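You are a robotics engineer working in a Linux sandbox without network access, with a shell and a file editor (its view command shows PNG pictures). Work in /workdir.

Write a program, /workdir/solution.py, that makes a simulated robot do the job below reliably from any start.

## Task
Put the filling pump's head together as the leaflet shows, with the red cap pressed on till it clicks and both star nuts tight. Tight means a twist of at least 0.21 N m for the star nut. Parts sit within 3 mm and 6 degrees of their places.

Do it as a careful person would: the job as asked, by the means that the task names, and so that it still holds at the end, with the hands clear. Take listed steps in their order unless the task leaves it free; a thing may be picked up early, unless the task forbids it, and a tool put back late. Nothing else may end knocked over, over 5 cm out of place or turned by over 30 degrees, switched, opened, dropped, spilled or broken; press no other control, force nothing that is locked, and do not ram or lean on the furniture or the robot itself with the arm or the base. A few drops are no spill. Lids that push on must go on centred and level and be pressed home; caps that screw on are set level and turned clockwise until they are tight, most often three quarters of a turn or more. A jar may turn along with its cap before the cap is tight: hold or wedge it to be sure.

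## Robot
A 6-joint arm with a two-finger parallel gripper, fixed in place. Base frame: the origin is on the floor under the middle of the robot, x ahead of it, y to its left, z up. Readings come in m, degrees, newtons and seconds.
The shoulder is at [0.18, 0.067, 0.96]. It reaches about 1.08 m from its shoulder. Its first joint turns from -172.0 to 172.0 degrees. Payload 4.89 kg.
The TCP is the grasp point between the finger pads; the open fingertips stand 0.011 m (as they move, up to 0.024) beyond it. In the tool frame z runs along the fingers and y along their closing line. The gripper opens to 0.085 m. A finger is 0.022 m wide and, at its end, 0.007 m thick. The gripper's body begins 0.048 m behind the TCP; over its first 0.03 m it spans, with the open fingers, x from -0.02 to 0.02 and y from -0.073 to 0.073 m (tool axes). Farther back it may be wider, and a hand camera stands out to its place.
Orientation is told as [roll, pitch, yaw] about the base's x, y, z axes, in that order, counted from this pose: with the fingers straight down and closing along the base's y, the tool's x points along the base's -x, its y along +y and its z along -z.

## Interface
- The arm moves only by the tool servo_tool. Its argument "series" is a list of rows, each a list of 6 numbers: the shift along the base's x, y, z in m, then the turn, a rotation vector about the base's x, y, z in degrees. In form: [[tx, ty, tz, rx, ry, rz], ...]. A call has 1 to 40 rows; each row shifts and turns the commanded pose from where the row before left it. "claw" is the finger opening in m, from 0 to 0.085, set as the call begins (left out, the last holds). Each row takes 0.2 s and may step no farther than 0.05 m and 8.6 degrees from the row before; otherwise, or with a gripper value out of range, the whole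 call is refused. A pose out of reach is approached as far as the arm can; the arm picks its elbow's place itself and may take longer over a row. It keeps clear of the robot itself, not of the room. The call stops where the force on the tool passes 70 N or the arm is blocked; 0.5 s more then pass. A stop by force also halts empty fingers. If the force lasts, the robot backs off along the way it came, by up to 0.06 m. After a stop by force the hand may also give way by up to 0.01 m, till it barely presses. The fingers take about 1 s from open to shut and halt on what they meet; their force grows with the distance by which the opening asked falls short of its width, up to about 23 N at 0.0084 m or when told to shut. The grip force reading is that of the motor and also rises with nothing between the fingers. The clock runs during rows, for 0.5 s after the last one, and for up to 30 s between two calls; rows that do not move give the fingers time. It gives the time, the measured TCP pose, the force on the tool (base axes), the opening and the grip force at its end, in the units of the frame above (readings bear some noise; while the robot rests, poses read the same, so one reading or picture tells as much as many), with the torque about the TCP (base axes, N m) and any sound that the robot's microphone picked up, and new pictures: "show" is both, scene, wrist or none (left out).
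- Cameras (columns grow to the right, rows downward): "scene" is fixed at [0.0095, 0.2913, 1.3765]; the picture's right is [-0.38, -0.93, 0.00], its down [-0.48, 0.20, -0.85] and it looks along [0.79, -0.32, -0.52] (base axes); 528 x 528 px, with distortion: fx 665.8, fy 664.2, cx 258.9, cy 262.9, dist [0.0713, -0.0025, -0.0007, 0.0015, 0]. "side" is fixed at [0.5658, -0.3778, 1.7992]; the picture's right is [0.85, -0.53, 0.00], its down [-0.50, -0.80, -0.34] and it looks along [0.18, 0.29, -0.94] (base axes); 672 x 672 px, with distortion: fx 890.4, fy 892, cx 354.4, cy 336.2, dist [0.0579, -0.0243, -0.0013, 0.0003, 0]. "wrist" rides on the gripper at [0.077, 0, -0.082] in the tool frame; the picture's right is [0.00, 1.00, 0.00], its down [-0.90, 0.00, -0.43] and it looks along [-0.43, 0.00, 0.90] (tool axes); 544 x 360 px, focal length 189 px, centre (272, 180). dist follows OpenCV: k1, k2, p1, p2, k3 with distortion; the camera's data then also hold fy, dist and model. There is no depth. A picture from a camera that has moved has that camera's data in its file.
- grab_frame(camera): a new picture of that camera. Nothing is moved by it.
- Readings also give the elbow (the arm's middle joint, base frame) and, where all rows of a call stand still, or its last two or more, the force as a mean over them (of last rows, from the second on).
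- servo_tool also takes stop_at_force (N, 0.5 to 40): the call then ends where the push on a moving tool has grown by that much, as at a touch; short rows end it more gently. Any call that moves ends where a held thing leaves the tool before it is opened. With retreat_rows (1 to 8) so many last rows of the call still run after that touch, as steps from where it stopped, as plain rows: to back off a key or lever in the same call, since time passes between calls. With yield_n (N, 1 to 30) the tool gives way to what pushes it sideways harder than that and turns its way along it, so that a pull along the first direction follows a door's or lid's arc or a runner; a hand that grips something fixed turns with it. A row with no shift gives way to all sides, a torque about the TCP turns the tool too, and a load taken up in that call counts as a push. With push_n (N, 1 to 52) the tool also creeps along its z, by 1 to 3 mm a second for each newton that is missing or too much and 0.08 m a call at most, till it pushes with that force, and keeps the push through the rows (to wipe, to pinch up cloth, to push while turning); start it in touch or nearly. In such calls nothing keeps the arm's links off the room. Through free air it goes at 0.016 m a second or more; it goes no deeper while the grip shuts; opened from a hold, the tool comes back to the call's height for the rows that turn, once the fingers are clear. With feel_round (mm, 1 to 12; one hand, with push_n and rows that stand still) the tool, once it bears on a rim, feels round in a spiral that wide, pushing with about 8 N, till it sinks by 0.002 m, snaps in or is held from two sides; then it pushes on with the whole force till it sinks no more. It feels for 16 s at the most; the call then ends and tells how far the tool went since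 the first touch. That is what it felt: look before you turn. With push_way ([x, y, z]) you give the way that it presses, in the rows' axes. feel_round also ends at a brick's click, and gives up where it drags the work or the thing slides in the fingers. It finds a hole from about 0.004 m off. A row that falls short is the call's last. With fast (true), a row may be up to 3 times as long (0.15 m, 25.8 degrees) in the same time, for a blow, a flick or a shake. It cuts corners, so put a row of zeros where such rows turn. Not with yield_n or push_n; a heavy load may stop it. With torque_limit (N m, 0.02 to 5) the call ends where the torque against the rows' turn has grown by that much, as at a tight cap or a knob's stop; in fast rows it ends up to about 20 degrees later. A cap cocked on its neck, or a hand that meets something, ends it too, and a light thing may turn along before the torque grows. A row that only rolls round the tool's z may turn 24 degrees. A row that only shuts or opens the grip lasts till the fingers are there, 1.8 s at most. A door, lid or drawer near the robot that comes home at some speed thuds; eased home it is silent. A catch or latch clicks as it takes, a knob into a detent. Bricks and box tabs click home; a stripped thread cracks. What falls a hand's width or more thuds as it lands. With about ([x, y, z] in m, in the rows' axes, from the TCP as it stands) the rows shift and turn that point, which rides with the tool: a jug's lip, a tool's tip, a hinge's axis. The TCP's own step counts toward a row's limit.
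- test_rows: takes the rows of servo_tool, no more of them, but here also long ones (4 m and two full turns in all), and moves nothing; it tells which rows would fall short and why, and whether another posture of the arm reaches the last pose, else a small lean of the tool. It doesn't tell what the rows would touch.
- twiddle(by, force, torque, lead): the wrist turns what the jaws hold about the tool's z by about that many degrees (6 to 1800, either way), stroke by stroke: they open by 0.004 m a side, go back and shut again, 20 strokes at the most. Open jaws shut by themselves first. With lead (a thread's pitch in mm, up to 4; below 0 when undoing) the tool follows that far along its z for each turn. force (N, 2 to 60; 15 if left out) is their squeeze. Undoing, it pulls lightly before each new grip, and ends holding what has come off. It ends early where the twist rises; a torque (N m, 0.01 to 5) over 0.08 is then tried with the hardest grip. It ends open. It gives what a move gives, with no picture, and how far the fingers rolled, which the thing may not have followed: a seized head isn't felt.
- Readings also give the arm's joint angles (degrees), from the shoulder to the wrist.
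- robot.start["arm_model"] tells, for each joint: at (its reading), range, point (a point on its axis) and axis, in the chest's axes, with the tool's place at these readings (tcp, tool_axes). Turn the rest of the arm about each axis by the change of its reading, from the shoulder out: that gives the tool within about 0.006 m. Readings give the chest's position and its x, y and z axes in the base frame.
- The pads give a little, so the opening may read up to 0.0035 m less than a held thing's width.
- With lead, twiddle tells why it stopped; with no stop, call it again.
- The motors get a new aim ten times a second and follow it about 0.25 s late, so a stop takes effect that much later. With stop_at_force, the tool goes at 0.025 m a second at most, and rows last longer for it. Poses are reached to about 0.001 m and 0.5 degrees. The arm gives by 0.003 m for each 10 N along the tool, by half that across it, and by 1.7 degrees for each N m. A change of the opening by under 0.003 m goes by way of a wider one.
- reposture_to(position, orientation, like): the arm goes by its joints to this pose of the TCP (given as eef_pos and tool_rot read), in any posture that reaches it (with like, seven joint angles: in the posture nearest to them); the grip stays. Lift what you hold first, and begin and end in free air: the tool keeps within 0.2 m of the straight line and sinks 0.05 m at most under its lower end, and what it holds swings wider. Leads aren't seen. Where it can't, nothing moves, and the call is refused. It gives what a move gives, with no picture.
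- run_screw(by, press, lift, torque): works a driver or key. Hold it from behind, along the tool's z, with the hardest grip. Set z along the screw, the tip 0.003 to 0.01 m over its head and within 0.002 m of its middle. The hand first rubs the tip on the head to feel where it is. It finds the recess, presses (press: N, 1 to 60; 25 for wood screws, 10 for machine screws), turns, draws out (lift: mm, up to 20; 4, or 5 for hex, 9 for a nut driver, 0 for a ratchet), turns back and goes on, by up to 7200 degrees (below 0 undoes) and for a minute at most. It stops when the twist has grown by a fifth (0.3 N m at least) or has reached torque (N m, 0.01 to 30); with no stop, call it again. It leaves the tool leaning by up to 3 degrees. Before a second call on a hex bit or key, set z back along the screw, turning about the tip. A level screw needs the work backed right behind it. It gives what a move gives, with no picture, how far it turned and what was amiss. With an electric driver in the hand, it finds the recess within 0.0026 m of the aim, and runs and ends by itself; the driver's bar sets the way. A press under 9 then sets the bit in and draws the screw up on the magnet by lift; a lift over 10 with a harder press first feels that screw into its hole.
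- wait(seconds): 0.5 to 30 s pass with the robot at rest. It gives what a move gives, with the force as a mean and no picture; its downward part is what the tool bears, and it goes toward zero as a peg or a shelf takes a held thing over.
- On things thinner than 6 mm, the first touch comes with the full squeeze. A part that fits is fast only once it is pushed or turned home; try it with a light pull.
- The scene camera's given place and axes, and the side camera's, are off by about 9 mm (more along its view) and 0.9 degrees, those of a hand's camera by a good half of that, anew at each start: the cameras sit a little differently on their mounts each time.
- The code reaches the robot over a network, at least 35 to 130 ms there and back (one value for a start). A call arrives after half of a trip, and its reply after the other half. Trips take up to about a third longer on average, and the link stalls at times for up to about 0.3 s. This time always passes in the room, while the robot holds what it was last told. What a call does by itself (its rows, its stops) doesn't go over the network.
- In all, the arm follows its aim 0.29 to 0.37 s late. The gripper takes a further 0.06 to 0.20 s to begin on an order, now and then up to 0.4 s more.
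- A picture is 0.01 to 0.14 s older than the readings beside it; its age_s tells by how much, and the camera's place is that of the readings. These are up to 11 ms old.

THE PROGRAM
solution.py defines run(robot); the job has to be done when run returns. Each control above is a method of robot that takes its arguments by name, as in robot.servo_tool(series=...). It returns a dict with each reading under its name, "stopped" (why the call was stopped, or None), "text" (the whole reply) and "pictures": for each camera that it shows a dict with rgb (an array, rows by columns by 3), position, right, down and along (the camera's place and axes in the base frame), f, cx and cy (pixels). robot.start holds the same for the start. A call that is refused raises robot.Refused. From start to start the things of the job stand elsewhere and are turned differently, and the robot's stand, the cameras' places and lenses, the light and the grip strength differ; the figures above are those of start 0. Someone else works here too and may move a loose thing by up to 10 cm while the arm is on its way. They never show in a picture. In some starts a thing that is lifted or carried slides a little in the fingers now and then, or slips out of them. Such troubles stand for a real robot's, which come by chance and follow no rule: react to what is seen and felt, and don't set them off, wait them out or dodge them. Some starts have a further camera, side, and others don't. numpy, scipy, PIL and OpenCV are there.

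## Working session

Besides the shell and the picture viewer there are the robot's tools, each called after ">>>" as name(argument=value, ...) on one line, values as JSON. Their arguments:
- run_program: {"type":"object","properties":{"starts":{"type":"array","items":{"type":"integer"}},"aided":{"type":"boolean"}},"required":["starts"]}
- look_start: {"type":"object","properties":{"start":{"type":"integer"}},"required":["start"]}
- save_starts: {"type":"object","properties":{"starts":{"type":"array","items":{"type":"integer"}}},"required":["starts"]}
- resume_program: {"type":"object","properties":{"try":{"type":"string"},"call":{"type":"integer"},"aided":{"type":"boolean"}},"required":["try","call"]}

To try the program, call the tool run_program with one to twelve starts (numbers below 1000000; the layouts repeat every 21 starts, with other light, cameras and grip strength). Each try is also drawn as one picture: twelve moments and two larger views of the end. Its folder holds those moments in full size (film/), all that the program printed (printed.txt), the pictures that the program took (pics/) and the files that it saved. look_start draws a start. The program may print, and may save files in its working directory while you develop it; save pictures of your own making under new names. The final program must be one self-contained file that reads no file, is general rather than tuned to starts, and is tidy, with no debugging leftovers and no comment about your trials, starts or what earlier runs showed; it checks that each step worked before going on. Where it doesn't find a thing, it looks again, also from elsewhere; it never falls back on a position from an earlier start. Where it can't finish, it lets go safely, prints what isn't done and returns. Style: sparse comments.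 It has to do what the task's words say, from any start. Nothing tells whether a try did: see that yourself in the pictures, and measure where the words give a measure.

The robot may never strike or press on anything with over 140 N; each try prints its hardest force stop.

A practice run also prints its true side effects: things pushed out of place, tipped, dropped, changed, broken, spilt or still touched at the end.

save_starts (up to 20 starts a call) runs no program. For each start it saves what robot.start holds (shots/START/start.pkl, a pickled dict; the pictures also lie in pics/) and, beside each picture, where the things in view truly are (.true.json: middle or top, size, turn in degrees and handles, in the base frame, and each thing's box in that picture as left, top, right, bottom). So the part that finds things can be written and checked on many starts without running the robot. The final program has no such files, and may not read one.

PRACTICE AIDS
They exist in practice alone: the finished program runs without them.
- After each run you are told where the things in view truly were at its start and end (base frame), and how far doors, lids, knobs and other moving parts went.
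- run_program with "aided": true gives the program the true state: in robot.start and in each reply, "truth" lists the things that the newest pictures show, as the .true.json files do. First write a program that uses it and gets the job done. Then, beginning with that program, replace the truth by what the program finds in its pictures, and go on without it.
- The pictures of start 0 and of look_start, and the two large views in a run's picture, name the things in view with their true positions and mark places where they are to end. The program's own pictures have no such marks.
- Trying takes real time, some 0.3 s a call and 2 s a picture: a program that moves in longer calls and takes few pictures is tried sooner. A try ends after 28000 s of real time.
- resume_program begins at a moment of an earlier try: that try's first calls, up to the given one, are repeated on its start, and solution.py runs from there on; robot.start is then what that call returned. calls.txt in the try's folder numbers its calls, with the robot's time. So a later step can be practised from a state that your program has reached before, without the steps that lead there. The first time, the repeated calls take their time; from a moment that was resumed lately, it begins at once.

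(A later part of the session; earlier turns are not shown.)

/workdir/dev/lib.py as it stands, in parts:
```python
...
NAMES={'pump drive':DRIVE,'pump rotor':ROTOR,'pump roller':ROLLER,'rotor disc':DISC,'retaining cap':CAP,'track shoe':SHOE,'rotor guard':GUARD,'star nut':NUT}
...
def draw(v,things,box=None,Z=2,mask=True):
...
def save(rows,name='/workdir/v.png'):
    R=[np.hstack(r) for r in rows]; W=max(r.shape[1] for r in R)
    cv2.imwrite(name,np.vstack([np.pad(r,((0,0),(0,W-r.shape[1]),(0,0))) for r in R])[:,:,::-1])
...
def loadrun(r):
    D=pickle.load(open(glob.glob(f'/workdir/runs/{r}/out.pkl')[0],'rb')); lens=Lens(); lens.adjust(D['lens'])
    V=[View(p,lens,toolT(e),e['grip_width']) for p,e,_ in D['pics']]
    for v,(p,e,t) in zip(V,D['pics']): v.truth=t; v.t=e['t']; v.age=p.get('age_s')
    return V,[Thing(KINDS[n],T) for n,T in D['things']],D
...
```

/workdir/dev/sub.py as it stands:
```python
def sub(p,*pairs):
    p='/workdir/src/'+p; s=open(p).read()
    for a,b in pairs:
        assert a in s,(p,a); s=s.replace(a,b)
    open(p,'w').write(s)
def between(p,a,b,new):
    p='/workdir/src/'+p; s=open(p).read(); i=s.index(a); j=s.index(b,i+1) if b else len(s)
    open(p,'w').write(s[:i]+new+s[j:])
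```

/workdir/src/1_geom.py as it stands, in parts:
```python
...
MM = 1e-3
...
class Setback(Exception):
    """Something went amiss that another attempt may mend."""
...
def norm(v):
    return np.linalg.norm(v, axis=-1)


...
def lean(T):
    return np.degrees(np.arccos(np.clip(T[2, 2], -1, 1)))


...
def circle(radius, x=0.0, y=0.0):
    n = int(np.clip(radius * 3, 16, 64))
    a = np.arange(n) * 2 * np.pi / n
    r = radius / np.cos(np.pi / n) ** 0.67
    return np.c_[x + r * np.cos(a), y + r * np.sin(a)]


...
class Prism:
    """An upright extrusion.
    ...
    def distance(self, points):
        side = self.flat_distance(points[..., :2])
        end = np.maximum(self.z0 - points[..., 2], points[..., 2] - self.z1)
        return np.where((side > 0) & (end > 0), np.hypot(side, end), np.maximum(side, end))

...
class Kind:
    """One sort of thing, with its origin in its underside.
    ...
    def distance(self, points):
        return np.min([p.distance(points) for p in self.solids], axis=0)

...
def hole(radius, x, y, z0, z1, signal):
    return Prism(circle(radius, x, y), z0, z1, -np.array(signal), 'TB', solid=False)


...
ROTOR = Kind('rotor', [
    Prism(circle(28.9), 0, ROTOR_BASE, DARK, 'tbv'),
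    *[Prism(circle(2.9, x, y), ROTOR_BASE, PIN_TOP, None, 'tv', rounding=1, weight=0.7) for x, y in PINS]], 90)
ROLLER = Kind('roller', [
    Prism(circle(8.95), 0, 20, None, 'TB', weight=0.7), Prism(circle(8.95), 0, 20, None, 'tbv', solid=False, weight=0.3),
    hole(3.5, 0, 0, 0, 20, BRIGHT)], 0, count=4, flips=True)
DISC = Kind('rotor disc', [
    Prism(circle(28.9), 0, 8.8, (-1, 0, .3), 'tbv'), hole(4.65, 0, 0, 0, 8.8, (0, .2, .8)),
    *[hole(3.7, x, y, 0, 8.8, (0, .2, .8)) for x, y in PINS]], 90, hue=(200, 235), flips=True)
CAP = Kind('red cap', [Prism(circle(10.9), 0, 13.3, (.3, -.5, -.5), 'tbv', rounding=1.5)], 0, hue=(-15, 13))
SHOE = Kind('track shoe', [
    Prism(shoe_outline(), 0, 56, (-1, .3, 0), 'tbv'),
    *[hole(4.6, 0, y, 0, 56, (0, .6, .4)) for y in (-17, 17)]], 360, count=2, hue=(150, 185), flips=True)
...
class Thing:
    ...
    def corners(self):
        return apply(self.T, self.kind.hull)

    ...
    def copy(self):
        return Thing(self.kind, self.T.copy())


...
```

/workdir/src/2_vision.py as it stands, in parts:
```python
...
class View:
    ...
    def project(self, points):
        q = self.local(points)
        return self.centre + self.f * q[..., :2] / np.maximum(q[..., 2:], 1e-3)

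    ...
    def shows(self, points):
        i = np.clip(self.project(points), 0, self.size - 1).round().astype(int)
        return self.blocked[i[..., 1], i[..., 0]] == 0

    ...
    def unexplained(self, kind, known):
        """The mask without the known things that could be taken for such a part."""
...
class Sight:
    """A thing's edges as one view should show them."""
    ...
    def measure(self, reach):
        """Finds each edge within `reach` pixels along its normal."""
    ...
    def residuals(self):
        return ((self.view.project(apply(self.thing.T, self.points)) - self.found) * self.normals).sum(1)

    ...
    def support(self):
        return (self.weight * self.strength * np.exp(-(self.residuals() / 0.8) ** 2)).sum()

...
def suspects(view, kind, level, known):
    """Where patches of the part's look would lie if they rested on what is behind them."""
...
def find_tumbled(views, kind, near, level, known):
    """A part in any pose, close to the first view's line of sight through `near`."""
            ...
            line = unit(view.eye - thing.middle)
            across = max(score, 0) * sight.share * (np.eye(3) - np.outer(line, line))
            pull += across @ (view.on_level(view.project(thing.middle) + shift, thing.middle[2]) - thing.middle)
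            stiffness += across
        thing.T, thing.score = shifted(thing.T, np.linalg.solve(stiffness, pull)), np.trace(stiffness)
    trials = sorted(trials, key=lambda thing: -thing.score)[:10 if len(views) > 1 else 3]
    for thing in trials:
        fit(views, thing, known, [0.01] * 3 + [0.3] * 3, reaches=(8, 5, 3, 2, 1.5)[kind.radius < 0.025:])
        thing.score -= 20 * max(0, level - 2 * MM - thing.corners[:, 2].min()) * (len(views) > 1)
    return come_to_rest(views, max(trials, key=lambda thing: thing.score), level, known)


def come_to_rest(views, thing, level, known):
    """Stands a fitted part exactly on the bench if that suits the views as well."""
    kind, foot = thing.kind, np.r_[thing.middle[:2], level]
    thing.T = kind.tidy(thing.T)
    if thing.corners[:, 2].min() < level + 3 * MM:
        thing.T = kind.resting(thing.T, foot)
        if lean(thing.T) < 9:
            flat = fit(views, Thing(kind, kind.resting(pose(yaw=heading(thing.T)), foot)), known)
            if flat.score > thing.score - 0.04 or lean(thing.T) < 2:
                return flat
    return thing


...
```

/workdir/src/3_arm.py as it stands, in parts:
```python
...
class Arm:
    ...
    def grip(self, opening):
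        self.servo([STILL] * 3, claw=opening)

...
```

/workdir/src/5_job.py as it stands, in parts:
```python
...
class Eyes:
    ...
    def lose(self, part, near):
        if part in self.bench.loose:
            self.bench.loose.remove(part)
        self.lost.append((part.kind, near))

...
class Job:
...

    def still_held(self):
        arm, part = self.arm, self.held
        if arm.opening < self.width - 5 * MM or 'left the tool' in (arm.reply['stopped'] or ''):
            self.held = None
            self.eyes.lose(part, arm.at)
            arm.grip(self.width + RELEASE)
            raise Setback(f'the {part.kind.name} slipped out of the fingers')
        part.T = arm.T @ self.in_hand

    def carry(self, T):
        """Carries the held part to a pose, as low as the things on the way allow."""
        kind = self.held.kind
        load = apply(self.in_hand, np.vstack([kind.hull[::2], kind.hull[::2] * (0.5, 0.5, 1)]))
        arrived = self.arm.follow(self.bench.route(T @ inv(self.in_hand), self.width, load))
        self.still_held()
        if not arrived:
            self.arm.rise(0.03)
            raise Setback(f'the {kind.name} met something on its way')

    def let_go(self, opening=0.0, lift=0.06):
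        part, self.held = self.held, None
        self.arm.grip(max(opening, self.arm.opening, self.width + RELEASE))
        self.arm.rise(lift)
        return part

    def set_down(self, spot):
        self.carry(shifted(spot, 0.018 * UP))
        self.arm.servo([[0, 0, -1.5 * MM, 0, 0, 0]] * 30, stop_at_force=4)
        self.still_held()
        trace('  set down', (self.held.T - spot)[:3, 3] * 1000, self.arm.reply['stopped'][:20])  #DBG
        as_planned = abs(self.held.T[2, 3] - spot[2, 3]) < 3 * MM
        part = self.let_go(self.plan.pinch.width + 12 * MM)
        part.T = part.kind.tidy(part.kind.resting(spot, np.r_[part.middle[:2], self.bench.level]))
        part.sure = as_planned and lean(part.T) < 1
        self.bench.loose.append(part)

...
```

>>> run_program(starts=[11,0,3,8], aided=true)

```text
start 11: the program crashed; ended at 353 s after 166 calls; force stops 0; side effects: none; picture: runs/015_start11/film.png
truly, at the start (base frame, m): pump drive middle [0.442, -0.658, 0.811], turned -70.0 degrees; pump rotor middle [0.602, -0.494, 0.759], turned -72.0 degrees; pump roller middle [0.316, -0.524, 0.75], turned 148.0 degrees; pump roller middle [0.247, -0.467, 0.75], turned 6.0 degrees; pump roller middle [0.311, -0.828, 0.75], turned 50.0 degrees; pump roller middle [0.275, -0.564, 0.75], turned -118.0 degrees; rotor disc middle [0.482, -0.465, 0.744], turned -95.0 degrees; track shoe middle [0.446, -0.848, 0.768], turned 105.0 degrees; track shoe middle [0.502, -0.944, 0.768], turned 81.0 degrees; rotor guard middle [0.285, -0.675, 0.745], turned -83.0 degrees; retaining cap middle [0.269, -0.873, 0.747], turned -82.0 degrees; star nut middle [0.346, -0.953, 0.748], turned -81.0 degrees; star nut middle [0.257, -0.814, 0.748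], turned 64.0 degrees
truly, at the end (base frame, m): pump drive middle [0.442, -0.658, 0.811], turned -70.0 degrees; pump rotor middle [0.441, -0.658, 0.821], turned -70.0 degrees; pump roller middle [0.461, -0.65, 0.822], turned -118.0 degrees; pump roller middle [0.448, -0.677, 0.822], turned 17.0 degrees; pump roller middle [0.422, -0.665, 0.822], turned -16.0 degrees; pump roller middle [0.435, -0.638, 0.822], turned -106.0 degrees; rotor disc middle [0.441, -0.657, 0.836], turned -160.0 degrees; track shoe middle [0.458, -0.703, 0.83], turned -70.0 degrees; track shoe middle [0.357, -0.82, 0.768], turned 41.0 degrees; rotor guard middle [0.285, -0.675, 0.745], turned -83.0 degrees; retaining cap middle [0.442, -0.658, 0.848], turned -69.0 degrees; star nut middle [0.346, -0.953, 0.748], turned -81.0 degrees; star nut middle [0.257, -0.814, 0.748], turned 64.0 degrees; pump leaflet middle [0.691, -0.771, 0.873], turned -95.0 degrees
Traceback (most recent call last):
  File "solution.py", line 1891, in run
    job.run()
    ~~~~~~~^^
  File "solution.py", line 1942, in _run2
    try: _run(self)
         ~~~~^^^^^^
  File "solution.py", line 1529, in run
    self.insist(self.install, 10)
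    ~~~~~~~~~~~^^^^^^^^^^^^^^^^^^
  File "solution.py", line 1535, in insist
    return step()
  File "solution.py", line 1772, in install
    eyes.account_for(seat.kind)
    ~~~~~~~~~~~~~~~~^^^^^^^^^^^
  File "solution.py", line 1449, in account_for
    self.hunt(lost_kind, near)
    ~~~~~~~~~^^^^^^^^^^^^^^^^^
  File "solution.py", line 1429, in hunt
    found = [(find_tumbled([view], kind, at, bench.level, bench.things).score, at)
              ~~~~~~~~~~~~^^^^^^^^^^^^^^^^^^^^^^^^^^^^^^^^^^^^^^^^^^^^^
  File "solution.py", line 772, in find_tumbled
    fit(views, thing, known, [0.01] * 3 + [0.3] * 3, reaches=(8, 5, 3, 2, 1.5)[kind.radius < 0.025:])
                                                             ~~~~~~~~~~~~~~~~~^^^^^^^^^^^^^^^^^^^^^^
TypeError: slice indices must be integers or None or have an __index__ method

start 0: the program crashed; ended at 289 s after 136 calls; force stops 0; side effects: none; picture: runs/015_start0/film.png
truly, at the start (base frame, m): pump drive middle [0.831, -0.019, 0.811], turned -132.0 degrees; pump rotor middle [0.59, 0.22, 0.759], turned -128.0 degrees; pump roller middle [0.974, -0.142, 0.75], turned 127.0 degrees; pump roller middle [0.603, 0.055, 0.75], turned 77.0 degrees; pump roller middle [0.818, 0.166, 0.75], turned -128.0 degrees; pump roller middle [0.621, 0.1, 0.75], turned 173.0 degrees; rotor disc middle [0.717, 0.071, 0.744], turned 177.0 degrees; track shoe middle [0.891, -0.155, 0.768], turned -64.0 degrees; track shoe middle [1.032, -0.195, 0.768], turned -144.0 degrees; rotor guard middle [0.793, -0.181, 0.745], turned -52.0 degrees; retaining cap middle [0.938, -0.239, 0.747], turned 154.0 degrees; star nut middle [0.707, -0.11, 0.748], turned 173.0 degrees; star nut middle [1.051, -0.125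, 0.748], turned -73.0 degrees
truly, at the end (base frame, m): pump drive middle [0.831, -0.019, 0.811], turned -132.0 degrees; pump rotor middle [0.831, -0.019, 0.821], turned -132.0 degrees; pump roller middle [0.847, -0.033, 0.822], turned 148.0 degrees; pump roller middle [0.816, -0.005, 0.822], turned 35.0 degrees; pump roller middle [0.844, -0.004, 0.822], turned -109.0 degrees; pump roller middle [0.817, -0.035, 0.822], turned -132.0 degrees; rotor disc middle [0.831, -0.019, 0.836], turned 139.0 degrees; track shoe middle [0.891, -0.155, 0.768], turned -64.0 degrees; track shoe middle [1.032, -0.195, 0.768], turned -144.0 degrees; rotor guard middle [0.793, -0.181, 0.745], turned -52.0 degrees; retaining cap middle [0.904, -0.295, 0.747], turned 154.0 degrees; star nut middle [0.707, -0.11, 0.748], turned 173.0 degrees; star nut middle [1.051, -0.125, 0.748], turned -73.0 degrees; pump leaflet middle [0.99, 0.177, 0.873], turned -44.0 degrees
Traceback (most recent call last):
  File "solution.py", line 1891, in run
    job.run()
    ~~~~~~~^^
  File "solution.py", line 1942, in _run2
    try: _run(self)
         ~~~~^^^^^^
  File "solution.py", line 1529, in run
    self.insist(self.install, 10)
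    ~~~~~~~~~~~^^^^^^^^^^^^^^^^^^
  File "solution.py", line 1535, in insist
    return step()
  File "solution.py", line 1772, in install
    eyes.account_for(seat.kind)
    ~~~~~~~~~~~~~~~~^^^^^^^^^^^
  File "solution.py", line 1449, in account_for
    self.hunt(lost_kind, near)
    ~~~~~~~~~^^^^^^^^^^^^^^^^^
  File "solution.py", line 1429, in hunt
    found = [(find_tumbled([view], kind, at, bench.level, bench.things).score, at)
              ~~~~~~~~~~~~^^^^^^^^^^^^^^^^^^^^^^^^^^^^^^^^^^^^^^^^^^^^^
  File "solution.py", line 772, in find_tumbled
    fit(views, thing, known, [0.01] * 3 + [0.3] * 3, reaches=(8, 5, 3, 2, 1.5)[kind.radius < 0.025:])
                                                             ~~~~~~~~~~~~~~~~~^^^^^^^^^^^^^^^^^^^^^^
TypeError: slice indices must be integers or None or have an __index__ method

start 3: the program crashed; ended at 76 s after 26 calls; force stops 0; side effects: none; picture: runs/015_start3/film.png
truly, at the start (base frame, m): pump drive middle [0.556, -0.521, 0.811], turned -90.0 degrees; pump rotor middle [0.555, -0.677, 0.759], turned -166.0 degrees; pump roller middle [0.382, -0.508, 0.75], turned 134.0 degrees; pump roller middle [0.356, -0.207, 0.75], turned 95.0 degrees; pump roller middle [0.445, -0.405, 0.75], turned -17.0 degrees; pump roller middle [0.635, -0.393, 0.75], turned 68.0 degrees; rotor disc middle [0.462, -0.325, 0.744], turned 146.0 degrees; track shoe middle [0.487, -0.776, 0.768], turned 5.0 degrees; track shoe middle [0.674, -0.796, 0.768], turned -3.0 degrees; rotor guard middle [0.375, -0.626, 0.745], turned -93.0 degrees; retaining cap middle [0.444, -0.552, 0.747], turned -76.0 degrees; star nut middle [0.642, -0.658, 0.748], turned 78.0 degrees; star nut middle [0.439, -0.692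, 0.748], turned -2.0 degrees; blue source line middle [0.705, -0.065, 0.743]; red source line middle [0.705, 0.025, 0.743]; blue line plug middle [0.832, -0.087, 0.746], turned -90.0 degrees
truly, at the end (base frame, m): pump drive middle [0.556, -0.521, 0.811], turned -90.0 degrees; pump rotor middle [0.555, -0.677, 0.759], turned -166.0 degrees; pump roller middle [0.382, -0.508, 0.75], turned 134.0 degrees; pump roller middle [0.356, -0.207, 0.75], turned 95.0 degrees; pump roller middle [0.445, -0.405, 0.75], turned -17.0 degrees; pump roller middle [0.635, -0.393, 0.75], turned 68.0 degrees; rotor disc middle [0.462, -0.325, 0.744], turned 146.0 degrees; track shoe middle [0.487, -0.776, 0.768], turned 5.0 degrees; track shoe middle [0.674, -0.796, 0.768], turned -3.0 degrees; rotor guard middle [0.375, -0.626, 0.745], turned -93.0 degrees; retaining cap middle [0.444, -0.552, 0.747], turned -76.0 degrees; star nut middle [0.642, -0.658, 0.748], turned 78.0 degrees; star nut middle [0.439, -0.692, 0.748], turned -2.0 degrees; pump leaflet middle [0.784, -0.485, 0.873], turned -89.0 degrees; filter barrel middle [0.83, -1.01, 0.767], turned 90.0 degrees
Traceback (most recent call last):
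  File "solution.py", line 1891, in run
    job.run()
    ~~~~~~~^^
  File "solution.py", line 1942, in _run2
    try: _run(self)
         ~~~~^^^^^^
  File "solution.py", line 1526, in run
    self.insist(self.eyes.survey, 3)
    ~~~~~~~~~~~^^^^^^^^^^^^^^^^^^^^^
  File "solution.py", line 1535, in insist
    return step()
  File "solution.py", line 1393, in survey
    while self.lacking(kind) and self.hunt(kind):
                                 ~~~~~~~~~^^^^^^
  File "solution.py", line 1429, in hunt
    found = [(find_tumbled([view], kind, at, bench.level, bench.things).score, at)
              ~~~~~~~~~~~~^^^^^^^^^^^^^^^^^^^^^^^^^^^^^^^^^^^^^^^^^^^^^
  File "solution.py", line 772, in find_tumbled
    fit(views, thing, known, [0.01] * 3 + [0.3] * 3, reaches=(8, 5, 3, 2, 1.5)[kind.radius < 0.025:])
                                                             ~~~~~~~~~~~~~~~~~^^^^^^^^^^^^^^^^^^^^^^
TypeError: slice indices must be integers or None or have an __index__ method

start 8: the program crashed; ended at 275 s after 101 calls; force stops 0; side effects: none; picture: runs/015_start8/film.png
truly, at the start (base frame, m): pump drive middle [0.465, -0.69, 0.811], turned -90.0 degrees; pump rotor middle [0.463, -0.448, 0.759], turned 51.0 degrees; pump roller middle [0.413, -0.363, 0.75], turned -123.0 degrees; pump roller middle [0.608, -0.699, 0.75], turned 84.0 degrees; pump roller middle [0.399, -0.549, 0.75], turned 174.0 degrees; pump roller middle [0.567, -0.47, 0.75], turned 64.0 degrees; rotor disc middle [0.508, -0.542, 0.744], turned 1.0 degrees; track shoe middle [0.463, -0.907, 0.768], turned -160.0 degrees; track shoe middle [0.546, -0.833, 0.768], turned 3.0 degrees; rotor guard middle [0.336, -0.731, 0.745], turned -71.0 degrees; retaining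 cap middle [0.564, -0.746, 0.747], turned -102.0 degrees; star nut middle [0.329, -0.873, 0.748], turned 18.0 degrees; star nut middle [0.309, -0.605, 0.748], turned 0.0 degrees; blue source line middle [0.655, -0.215, 0.743]; red source line middle [0.655, -0.125, 0.743]
truly, at the end (base frame, m): pump drive middle [0.465, -0.69, 0.811], turned -90.0 degrees; pump rotor middle [0.465, -0.69, 0.821], turned 3.0 degrees; pump roller middle [0.466, -0.711, 0.822], turned -146.0 degrees; pump roller middle [0.487, -0.689, 0.822], turned 144.0 degrees; pump roller middle [0.464, -0.669, 0.822], turned 154.0 degrees; pump roller middle [0.444, -0.691, 0.822], turned 124.0 degrees; rotor disc middle [0.446, -0.555, 0.744], turned 1.0 degrees; track shoe middle [0.463, -0.907, 0.768], turned -160.0 degrees; track shoe middle [0.546, -0.833, 0.768], turned 3.0 degrees; rotor guard middle [0.336, -0.731, 0.745], turned -71.0 degrees; retaining cap middle [0.564, -0.746, 0.747], turned -102.0 degrees; star nut middle [0.329, -0.873, 0.748], turned 18.0 degrees; star nut middle [0.309, -0.605, 0.748], turned 0.0 degrees; pump leaflet middle [0.764, -0.651, 0.873], turned -100.0 degrees; blue source line middle [0.655, -0.215, 0.743]
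Traceback (most recent call last):
  File "solution.py", line 1891, in run
    job.run()
    ~~~~~~~^^
  File "solution.py", line 1942, in _run2
    try: _run(self)
         ~~~~^^^^^^
  File "solution.py", line 1529, in run
    self.insist(self.install, 10)
    ~~~~~~~~~~~^^^^^^^^^^^^^^^^^^
  File "solution.py", line 1535, in insist
    return step()
  File "solution.py", line 1772, in install
    eyes.account_for(seat.kind)
    ~~~~~~~~~~~~~~~~^^^^^^^^^^^
  File "solution.py", line 1449, in account_for
    self.hunt(lost_kind, near)
    ~~~~~~~~~^^^^^^^^^^^^^^^^^
  File "solution.py", line 1429, in hunt
    found = [(find_tumbled([view], kind, at, bench.level, bench.things).score, at)
              ~~~~~~~~~~~~^^^^^^^^^^^^^^^^^^^^^^^^^^^^^^^^^^^^^^^^^^^^^
  File "solution.py", line 772, in find_tumbled
    fit(views, thing, known, [0.01] * 3 + [0.3] * 3, reaches=(8, 5, 3, 2, 1.5)[kind.radius < 0.025:])
                                                             ~~~~~~~~~~~~~~~~~^^^^^^^^^^^^^^^^^^^^^^
TypeError: slice indices must be integers or None or have an __index__ method
```

```bash
cd /workdir && python - <<'E'
exec(open('dev/sub.py').read())
sub('2_vision.py',("reaches=(8, 5, 3, 2, 1.5)[kind.radius < 0.025:])","reaches=(8,) * int(kind.radius > 0.025) + (5, 3, 2, 1.5))"))
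E
for s in 11 0 3 8; do echo "#### $s"; grep -v "^ \|^Trace\|^Type" runs/015_start$s/log.txt | tail -14 | cut -c1-220; done; grep -h inspect runs/015_*/log.txt | awk '{print $(NF-8), $(NF-7)}' | head -0
```

```text
#### 11
[149|36]   hold [-0.07  0.37 -0.4 ] [0.02 0.17 0.08] 0.84 true [ 0.6 -0.9 -0.2] tilt 0
[149|36]   head 0.72 0.87 shift 0.75 err [ 0.3  1.4 -0.4] -0 tilt 0
[151|36]   lower 0.8 off [ 0.61 -0.1 ] [ 0.8 -1.1  1.5] True None
[154|37]   head 0.8 0.83 shift 0.36 err [ 0.4  1.  -0.4] -0 tilt 0
[154|37]   inspect [ 0.14  0.24 -0.  ] -0.1 0.92 err [ 1.2 -0.2 -0.4] -0 tilt 0
[154|37] == shoe 2 t 330.9
[157|37]   plan track shoe ('stage', array([ 0.36, -0.81,  0.74]), 0, 36) lean 36 roll -24 w 72 room 30.0
[159|38]   confirm track shoe [0.99 0.36 0.  ] 0.67 err [ 1.4  0.1 -0.4] 0 tilt 0
[162|38]   grasp [-0.07  0.49 -0.47] w 66.2 [ 0.4 -0.9  2.8]
[163|38]     ! servo_tool 346.6 stopped in row 13: the held thing left the tool; the commanded pose is now the measured one None [0.3544, -0.8102, 0.814] 0.0288 [0.5, 0.4, 5.8]
[164|38] SETBACK the track shoe slipped out of the fingers
[166|39] CRASH Traceback (most recent call last):

[166|39] END t 353.3 cpu 36 left ['shoe 2', 'the guard', 'star nut 1', 'star nut 2']
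#### 0
[119|29]   grasp [-0.3  -0.32 -0.46] w 57.5 [-0.5  0.1 -0.1]
[121|30]   hold [-0.53  0.19  0.02] [ 0.01  0.12 -0.01] 0.75 true [-0.2 -0.4 -0.6] tilt 0
[121|30]   head 0.6 0.74 shift 0.64 err [ 0.5  1.  -0.4] 0 tilt 0
[124|30]   lower 0.1 off [0.12 0.35] [-0.5  0.7  4.3] False None
[127|31]   head 0.8 0.81 shift 0.23 err [ 0.1  1.2 -0.4] 0 tilt 0
[127|31]   inspect [-0.08  0.31 -0.  ] 0.2 0.83 err [ 0.1  0.8 -0.2] -1 tilt 0
[127|31] == the red cap t 270.1
[127|31]   plan red cap direct lean 0 roll -0 w 22 room 18.0
[129|32]   confirm red cap [ 0.33  0.57 -0.  ] 0.9 err [-0.3  0.6 -0.8] -0 tilt 0
[132|32]   grasp [-0.42 -0.29 -0.26] w 0.0 [ 0.2 -0.1 -0.9]
[134|32] SETBACK the red cap did not come between the fingers
[136|33] CRASH Traceback (most recent call last):

[136|33] END t 288.9 cpu 36 left ['the red cap', 'shoe 1', 'shoe 2', 'the guard', 'star nut 1', 'star nut 2']
#### 3
[24|11]   found guard [ 0.37 -0.63  0.74] 0.81 err [-1.5  0.3 -0.7] 0 tilt 0
[24|11]   found track shoe [ 0.67 -0.8   0.77] 0.74 err [-0.4 -1.4 -0.6] 0 tilt 0
[24|11]   found track shoe [ 0.49 -0.78  0.77] 0.66 err [-0.5 -0.7 -0.6] -1 tilt 0
[24|11]   found rotor [ 0.55 -0.68  0.76] 0.72 err [-0.3 -0.3 -0.6] -0 tilt 0
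[24|11]   found rotor disc [ 0.46 -0.32  0.74] 0.83 err [-0.1  1.  -0.2] 0 tilt 0
[24|11]   found star nut [ 0.44 -0.69  0.75] 0.79 err [-1.1 -0.7 -0.2] 0 tilt 0
[24|11]   found star nut [ 0.64 -0.66  0.75] 0.79 err [-0.5 -1.  -0.2] -0 tilt 0
[24|11]   found roller [ 0.44 -0.4   0.75] 0.86 err [-0.6  0.4 -0.6] 0 tilt 0
[24|11]   found roller [ 0.38 -0.51  0.75] 0.86 err [-0.9 -0.1 -0.6] -0 tilt 0
[24|11]   found roller [ 0.64 -0.39  0.75] 0.84 err [ 0.2 -0.2 -0.6] 0 tilt 0
[24|11]   found red cap [ 0.44 -0.55  0.75] 0.9 err [-0.8  0.4 -0.9] 0 tilt 0
[26|12] CRASH Traceback (most recent call last):

[26|12] END t 75.4 cpu 23 left ['the rotor', 'roller 1', 'roller 2', 'roller 3', 'roller 4', 'the disc', 'the red cap', 'shoe 1', 'shoe 2', 'the guard', 'star nut 1', 'star nut 2']
#### 8
[84|25]   grasp [ 0.18 -0.21 -0.37] w 17.4 [ 0.  -0.6  0.5]
[86|26]   hold [0.08 0.42 0.02] [-0.   -0.05  0.01] 0.62 true [-0.7 -0.4 -0. ] tilt 0
[86|26]   head 0.64 0.67 shift 0.33 err [ 0.9  0.8 -0.2] -0 tilt 0
[88|26]   lower -0.0 off [ 0.55 -0.12] [0.  0.3 1.3] True None
[91|27]   head 0.7 0.71 shift 0.29 err [ 0.7  0.8 -0.2] -0 tilt 0
[91|27]   inspect [-0.19 -0.1   0.  ] -0.1 0.78 err [ 0.6  1.  -0.4] -0 tilt 0
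[91|27] == the disc t 251.4
[91|27]   plan rotor disc direct lean 0 roll 68 w 58 room 17.4
[93|28]   confirm rotor disc [-0.38 -0.33  0.  ] 0.9 err [0.1 0.1 0.2] -0 tilt 0
[97|28]   grasp [-0.23  0.73 -3.55] w 0.2 [-0.8  0.5  7.5]
[99|28] SETBACK the rotor disc did not come between the fingers
[101|29] CRASH Traceback (most recent call last):

[101|29] END t 275.0 cpu 49 left ['the disc', 'the red cap', 'shoe 1', 'shoe 2', 'the guard', 'star nut 1', 'star nut 2']
```

```bash
cd /workdir && python - <<'E'
exec(open('dev/sub.py').read())
between('5_job.py',"    def still_held(self):","    def carry(self, T):",'''    def still_held(self):
        arm, part = self.arm, self.held
        part.T = arm.T @ self.in_hand
        if arm.opening < self.width - 5 * MM or 'left the tool' in (arm.reply['stopped'] or ''):
            arm.grip(0)
            if arm.opening > 6 * MM:
                self.width, part.sure = arm.opening, False
                raise Setback(f'the {part.kind.name} has turned in the fingers')
            self.eyes.lose(self.let_go(lift=0.0), arm.at)
            raise Setback(f'the {part.kind.name} slipped out of the fingers')

''')
sub('5_job.py',("part.sure = as_planned and lean(part.T) < 1","part.sure = part.sure and as_planned and lean(part.T) < 1"))
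E
cat > dev/f1.py <<'E'
exec(open('/workdir/dev/lib.py').read())
for r,kind,idx in (('015_start11',SHOE,-1),('015_start0',CAP,-1),('015_start3',ROLLER,-1),('015_start8',DISC,-1)):
    V,th,D=loadrun(r); v=V[idx]; t=time.time()
    S=suspects(v,kind,D['level'],th); print(r,len(S),'%.2fs'%(time.time()-t),[(x['centre'],x['tilt']) for x in v.truth if NAMES.get(x['name']) is kind])
    for at in S[:8]:
        t=time.time(); p=find_tumbled([v],kind,at,D['level'],th); print('  ',at,p.middle,round(lean(p.T)),round(p.score,2),'%.1fs'%(time.time()-t))
E
python dev/f1.py
```

```text
015_start11 1 0.01s [([0.458, -0.703, 0.83], 0), ([0.357, -0.82, 0.768], 0)]
   [ 0.36 -0.82  0.77] [ 0.36 -0.82  0.77] 0 0.75 0.4s
015_start0 1 0.00s [([0.904, -0.295, 0.747], 0)]
   [ 0.9  -0.3   0.75] [ 0.9  -0.29  0.75] 170 0.98 0.1s
015_start3 13 0.02s [([0.382, -0.508, 0.75], 0), ([0.356, -0.207, 0.75], 0), ([0.445, -0.405, 0.75], 0), ([0.635, -0.393, 0.75], 0)]
   [ 0.61 -0.54  0.81] [ 0.6  -0.53  0.8 ] 82 0.66 0.2s
   [ 0.6  -0.6   0.81] [ 0.61 -0.59  0.8 ] 80 0.45 0.2s
   [ 0.52 -0.59  0.81] [ 0.52 -0.59  0.8 ] 82 0.67 0.2s
   [ 0.5  -0.84  0.75] [ 0.5  -0.84  0.75] 79 0.47 0.2s
   [ 0.65 -0.84  0.75] [ 0.65 -0.84  0.75] 40 0.69 0.1s
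   [ 0.45 -0.84  0.75] [ 0.45 -0.84  0.75] 44 0.19 0.1s
   [ 0.5  -0.6   0.81] [ 0.52 -0.59  0.8 ] 78 0.45 0.2s
   [ 0.66 -0.89  0.75] [ 0.66 -0.88  0.75] 75 0.71 0.1s
015_start8 2 0.01s [([0.446, -0.555, 0.744], 0)]
   [ 0.45 -0.55  0.74] [ 0.45 -0.55  0.75] 4 0.91 0.3s
   [ 0.77 -0.54  0.74] [ 0.77 -0.54  0.76] 30 0.38 0.2s
```

```bash
cd /workdir && cat > dev/f2.py <<'E'
exec(open('/workdir/dev/lib.py').read())
V,th,D=loadrun('015_start3'); v=V[-1]
S=suspects(v,ROLLER,D['level'],th); P=[find_tumbled([v],ROLLER,at,D['level'],th) for at in S]
a=draw(v,P,Z=2); m=cv2.resize(v.unexplained(ROLLER,th)*255,None,fx=2,fy=2,interpolation=0)
V,th,D=loadrun('015_start0'); v=V[-2]; c=[t for t in v.truth if t['name']=='retaining cap'][0]; x,y=v.project(np.array(c['centre'])).astype(int)
b=draw(v,[],(x-45,y-45,90,90),4,False)
V,th,D=loadrun('013_start3'); 
idx=[i for i,v in enumerate(V) if any(t['name']=='pump roller' and t['tilt']>60 for t in v.truth or [])]; print(idx)
row=[b]
for i in idx[:2]:
    v=V[i]; c=[t for t in v.truth if t['name']=='pump roller' and t['tilt']>60][0]; x,y=np.clip(v.project(np.array(c['centre'])).astype(int),45,v.size-45); row.append(draw(v,[],(x-45,y-45,90,90),4,False))
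save([[a],row])
E
python dev/f2.py
```

```text
[37, 38, 39, 40, 41, 42, 43, 44, 45, 46, 47, 48]
```

View /workdir/v.png

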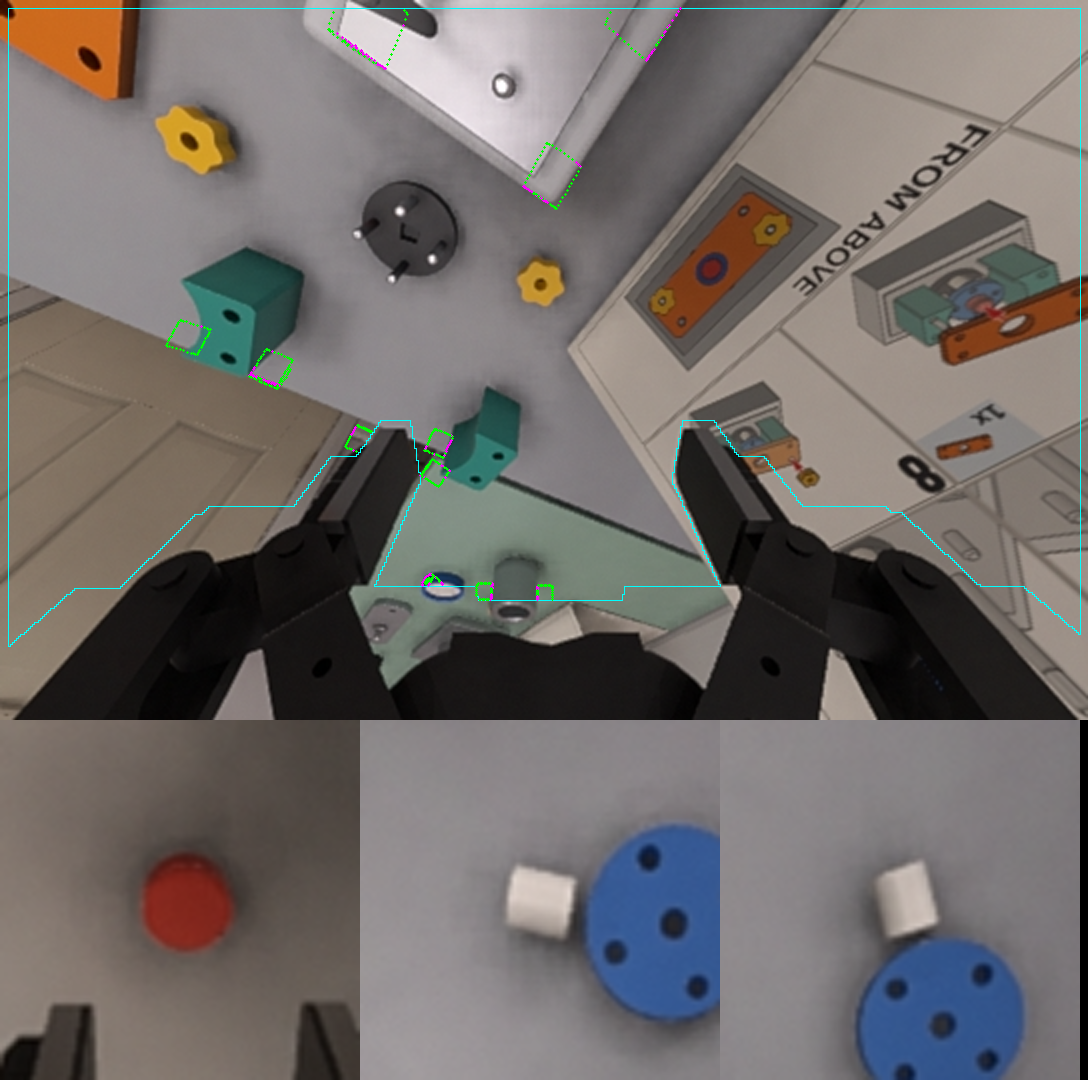

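```bash
cd /workdir && python - <<'E'
exec(open('dev/sub.py').read())
sub('2_vision.py',("""        thing.score -= 20 * max(0, level - 2 * MM - thing.corners[:, 2].min()) * (len(views) > 1)
    return come_to_rest(views, max(trials, key=lambda thing: thing.score), level, known)
""","""    return come_to_rest(views, max(trials, key=lambda thing: judge(views, thing, level, known)), level, known)


def judge(views, thing, level, known):
    \"\"\"Scores a pose by its edges and by whether it rests on something; returns the weight of the evidence.\"\"\"
    sights = [Sight(view, thing, known).measure(1.5) for view in views]
    edges = max(sum(s.weight.sum() for s in sights), 10)
    thing.score = sum(s.support() for s in sights) / edges * np.sqrt(np.mean([s.share for s in sights]))
    if len(views) > 1:
        gap = min(thing.corners[:, 2].min() - level, *(t.distance(thing.corners).min() for t in known))
        afloat = min(gap, *(thing.distance(t.corners).min() for t in known))
        thing.score -= 20 * max(0, -gap - 2 * MM, afloat - 2 * MM)
    return (thing.score - 0.35) * edges
"""),
("""            if flat.score > thing.score - 0.04 or lean(thing.T) < 2:
""","""            judge(views, flat, level, known)
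            if flat.score > thing.score - 0.04 or lean(thing.T) < 2:
"""))
sub('1_geom.py',("""CAP = Kind('red cap', [Prism(circle(10.9), 0, 13.3, (.3, -.5, -.5), 'tbv', rounding=1.5)], 0, hue=(-15, 13))""",
"""CAP = Kind('red cap', [
    Prism(circle(10.9), 0, 13.3, (.3, -.5, -.5), 'tbv', rounding=1.5), hole(4.2, 0, 0, 0, 8, (1, 0, 0))], 0, hue=(-15, 13))"""))
E
python dev/f1.py
cat > dev/f3.py <<'E'
exec(open('/workdir/dev/lib.py').read())
for r,name in (('013_start3','pump roller'),('013_start0','track shoe'),('013_start8','pump rotor')):
    V,th,D=loadrun(r); kind=NAMES[name]
    idx=[i for i,v in enumerate(V) if any(t['name']==name and t['tilt']>5 and t['centre'][2]<.79 for t in v.truth or [])]
    c=[t for t in V[idx[0]].truth if t['name']==name and t['tilt']>5][0]; at=np.array(c['centre'])
    known=[t for t in th if not(t.kind is kind and norm(t.middle-at)<.03)]
    near=[i for i in idx if norm(V[i].eye-at)<.33 and V[i].shows(at)]
    print(r,c['centre'],c['tilt'],near)
    for k in range(0,len(near)-2,3):
        t=time.time(); p=find_tumbled([V[i] for i in near[k:k+3]],kind,at+.004,D['level'],known); print('   ',(p.middle-at)*1e3,round(lean(p.T)),round(p.score,2),'%.1fs'%(time.time()-t), [round(find_tumbled([V[i]],kind,at+.004,D['level'],known).score,2) for i in near[k:k+3]])
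E
python dev/f3.py
```

```text
015_start11 1 0.01s [([0.458, -0.703, 0.83], 0), ([0.357, -0.82, 0.768], 0)]
   [ 0.36 -0.82  0.77] [ 0.36 -0.82  0.77] 0 0.75 0.3s
015_start0 1 0.00s [([0.904, -0.295, 0.747], 0)]
   [ 0.9  -0.3   0.75] [ 0.9  -0.29  0.75] 10 0.98 0.1s
015_start3 13 0.02s [([0.382, -0.508, 0.75], 0), ([0.356, -0.207, 0.75], 0), ([0.445, -0.405, 0.75], 0), ([0.635, -0.393, 0.75], 0)]
   [ 0.61 -0.54  0.81] [ 0.6  -0.53  0.8 ] 82 0.54 0.2s
   [ 0.6  -0.6   0.81] [ 0.61 -0.59  0.8 ] 80 0.42 0.2s
   [ 0.52 -0.59  0.81] [ 0.52 -0.59  0.8 ] 82 0.51 0.2s
   [ 0.5  -0.84  0.75] [ 0.5  -0.84  0.75] 79 0.33 0.2s
   [ 0.65 -0.84  0.75] [ 0.65 -0.84  0.75] 40 0.67 0.1s
   [ 0.45 -0.84  0.75] [ 0.45 -0.84  0.75] 44 0.14 0.1s
   [ 0.5  -0.6   0.81] [ 0.52 -0.59  0.8 ] 78 0.36 0.2s
   [ 0.66 -0.89  0.75] [ 0.66 -0.88  0.75] 75 0.66 0.1s
015_start8 2 0.01s [([0.446, -0.555, 0.744], 0)]
   [ 0.45 -0.55  0.74] [ 0.45 -0.55  0.75] 4 0.91 0.3s
   [ 0.77 -0.54  0.74] [ 0.77 -0.54  0.76] 30 0.38 0.2s
013_start3 [0.422, -0.342, 0.748] 90 [37, 38, 41]
    [-0.64 -0.45  0.68] 88 0.78 0.6s [np.float64(0.78), np.float64(0.74), np.float64(0.79)]
013_start0 [0.865, -0.183, 0.774] 12 [38, 39, 40, 41, 42, 43, 46]
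    [-0.08  0.42 -0.43] 13 0.53 1.4s [np.float64(0.5), np.float64(0.66), np.float64(0.65)]
    [-0.01 -0.07 -0.74] 11 0.45 1.4s [np.float64(0.35), np.float64(0.35), np.float64(0.39)]
013_start8 [0.5, -0.49, 0.764] 10 [14, 15, 16, 17, 19, 20, 24]
    [ 1.68 -4.87 -1.75] 168 0.39 1.5s [np.float64(0.8), np.float64(0.35), np.float64(0.74)]
    [ 0.83  0.4  -0.43] 10 0.75 1.6s [np.float64(0.85), np.float64(0.69), np.float64(0.78)]
```

```bash
cd /workdir && cat > dev/f4.py <<'E'
exec(open('/workdir/dev/lib.py').read())
def crop(v,p,known,R=45,Z=3):
    x,y=np.clip(v.project(p.middle).astype(int),R,v.size-R); im=cv2.resize(v.rgb[y-R:y+R,x-R:x+R],None,fx=Z,fy=Z,interpolation=cv2.INTER_CUBIC)
    s=Sight(v,p,known).measure(1.5); ok=s.strength*np.exp(-(s.residuals()/.8)**2)>.4
    for a,o in zip(s.pixels,ok): cv2.circle(im,tuple(int(i) for i in ((a-[x-R,y-R]+.5)*Z-.5).round()),1,(255,0,255) if o else (0,255,0),-1)
    return im
if __name__=='__main__':
  rows=[]
  for r,name,idx in (('013_start0','track shoe',(38,39,40)),('013_start0','track shoe',(41,42,43)),('013_start8','pump rotor',(14,15,16))):
    V,th,D=loadrun(r); kind=NAMES[name]
    c=[t for t in V[idx[0]].truth if t['name']==name and t['tilt']>5][0]; at=np.array(c['centre'])
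    known=[t for t in th if not(t.kind is kind and norm(t.middle-at)<.03)]
    p=find_tumbled([V[i] for i in idx],kind,at+.004,D['level'],known); rows.append([crop(V[i],p,known,60,3) for i in idx])
    print([round(Sight(V[i],p,known).share,2) for i in idx],[[(t['centre'],t['tilt']) for t in V[i].truth if t['name']==name and t['tilt']>5] for i in idx])
  save(rows)
E
python dev/f4.py
```

```text
[np.float64(1.0), np.float64(1.0), np.float64(1.0)] [[([0.865, -0.183, 0.774], 12)], [([0.865, -0.183, 0.774], 12)], [([0.865, -0.183, 0.774], 12)]]
[np.float64(1.0), np.float64(1.0), np.float64(0.72)] [[([0.865, -0.183, 0.774], 12)], [([0.865, -0.183, 0.774], 12)], [([0.865, -0.183, 0.774], 12)]]
[np.float64(1.0), np.float64(1.0), np.float64(1.0)] [[([0.5, -0.49, 0.764], 10)], [([0.5, -0.49, 0.764], 10)], [([0.5, -0.49, 0.764], 10)]]
```

View /workdir/v.png

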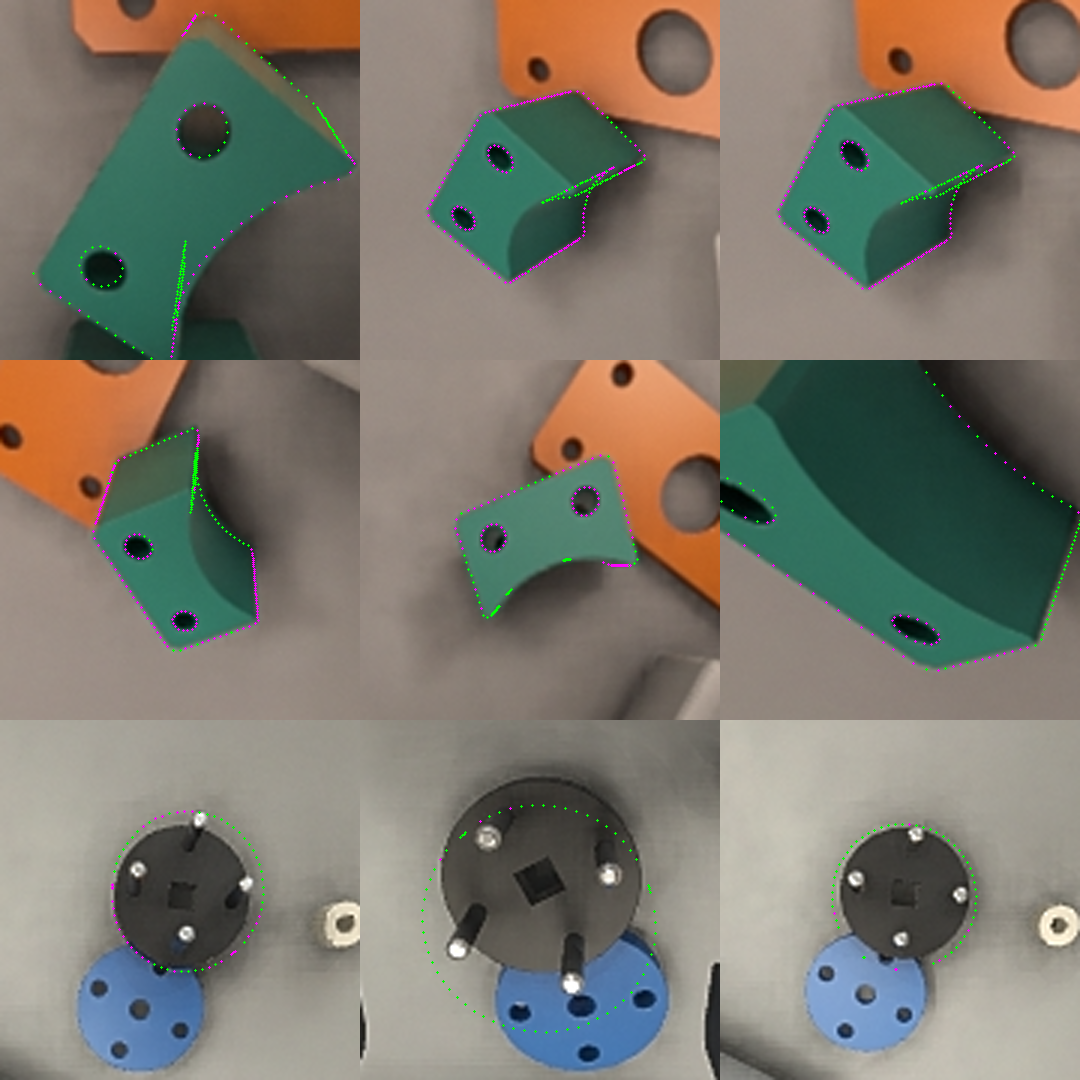

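```bash
cd /workdir && cat > dev/f5.py <<'E'
exec(open('/workdir/dev/lib.py').read())
V,th,D=loadrun('013_start8'); at=np.array([0.5,-0.49,0.764]); known=[t for t in th if t.kind is not ROTOR]
rows=[]
for i in (14,15,16,17,19,20):
    v=V[i]; m=v.unexplained(ROTOR,known); im=v.rgb.copy(); im[m>0]=(255,0,0); rows.append(im)
save([rows[:2],rows[2:4],rows[4:]])
E
python dev/f5.py
```

```text
(no output)
```

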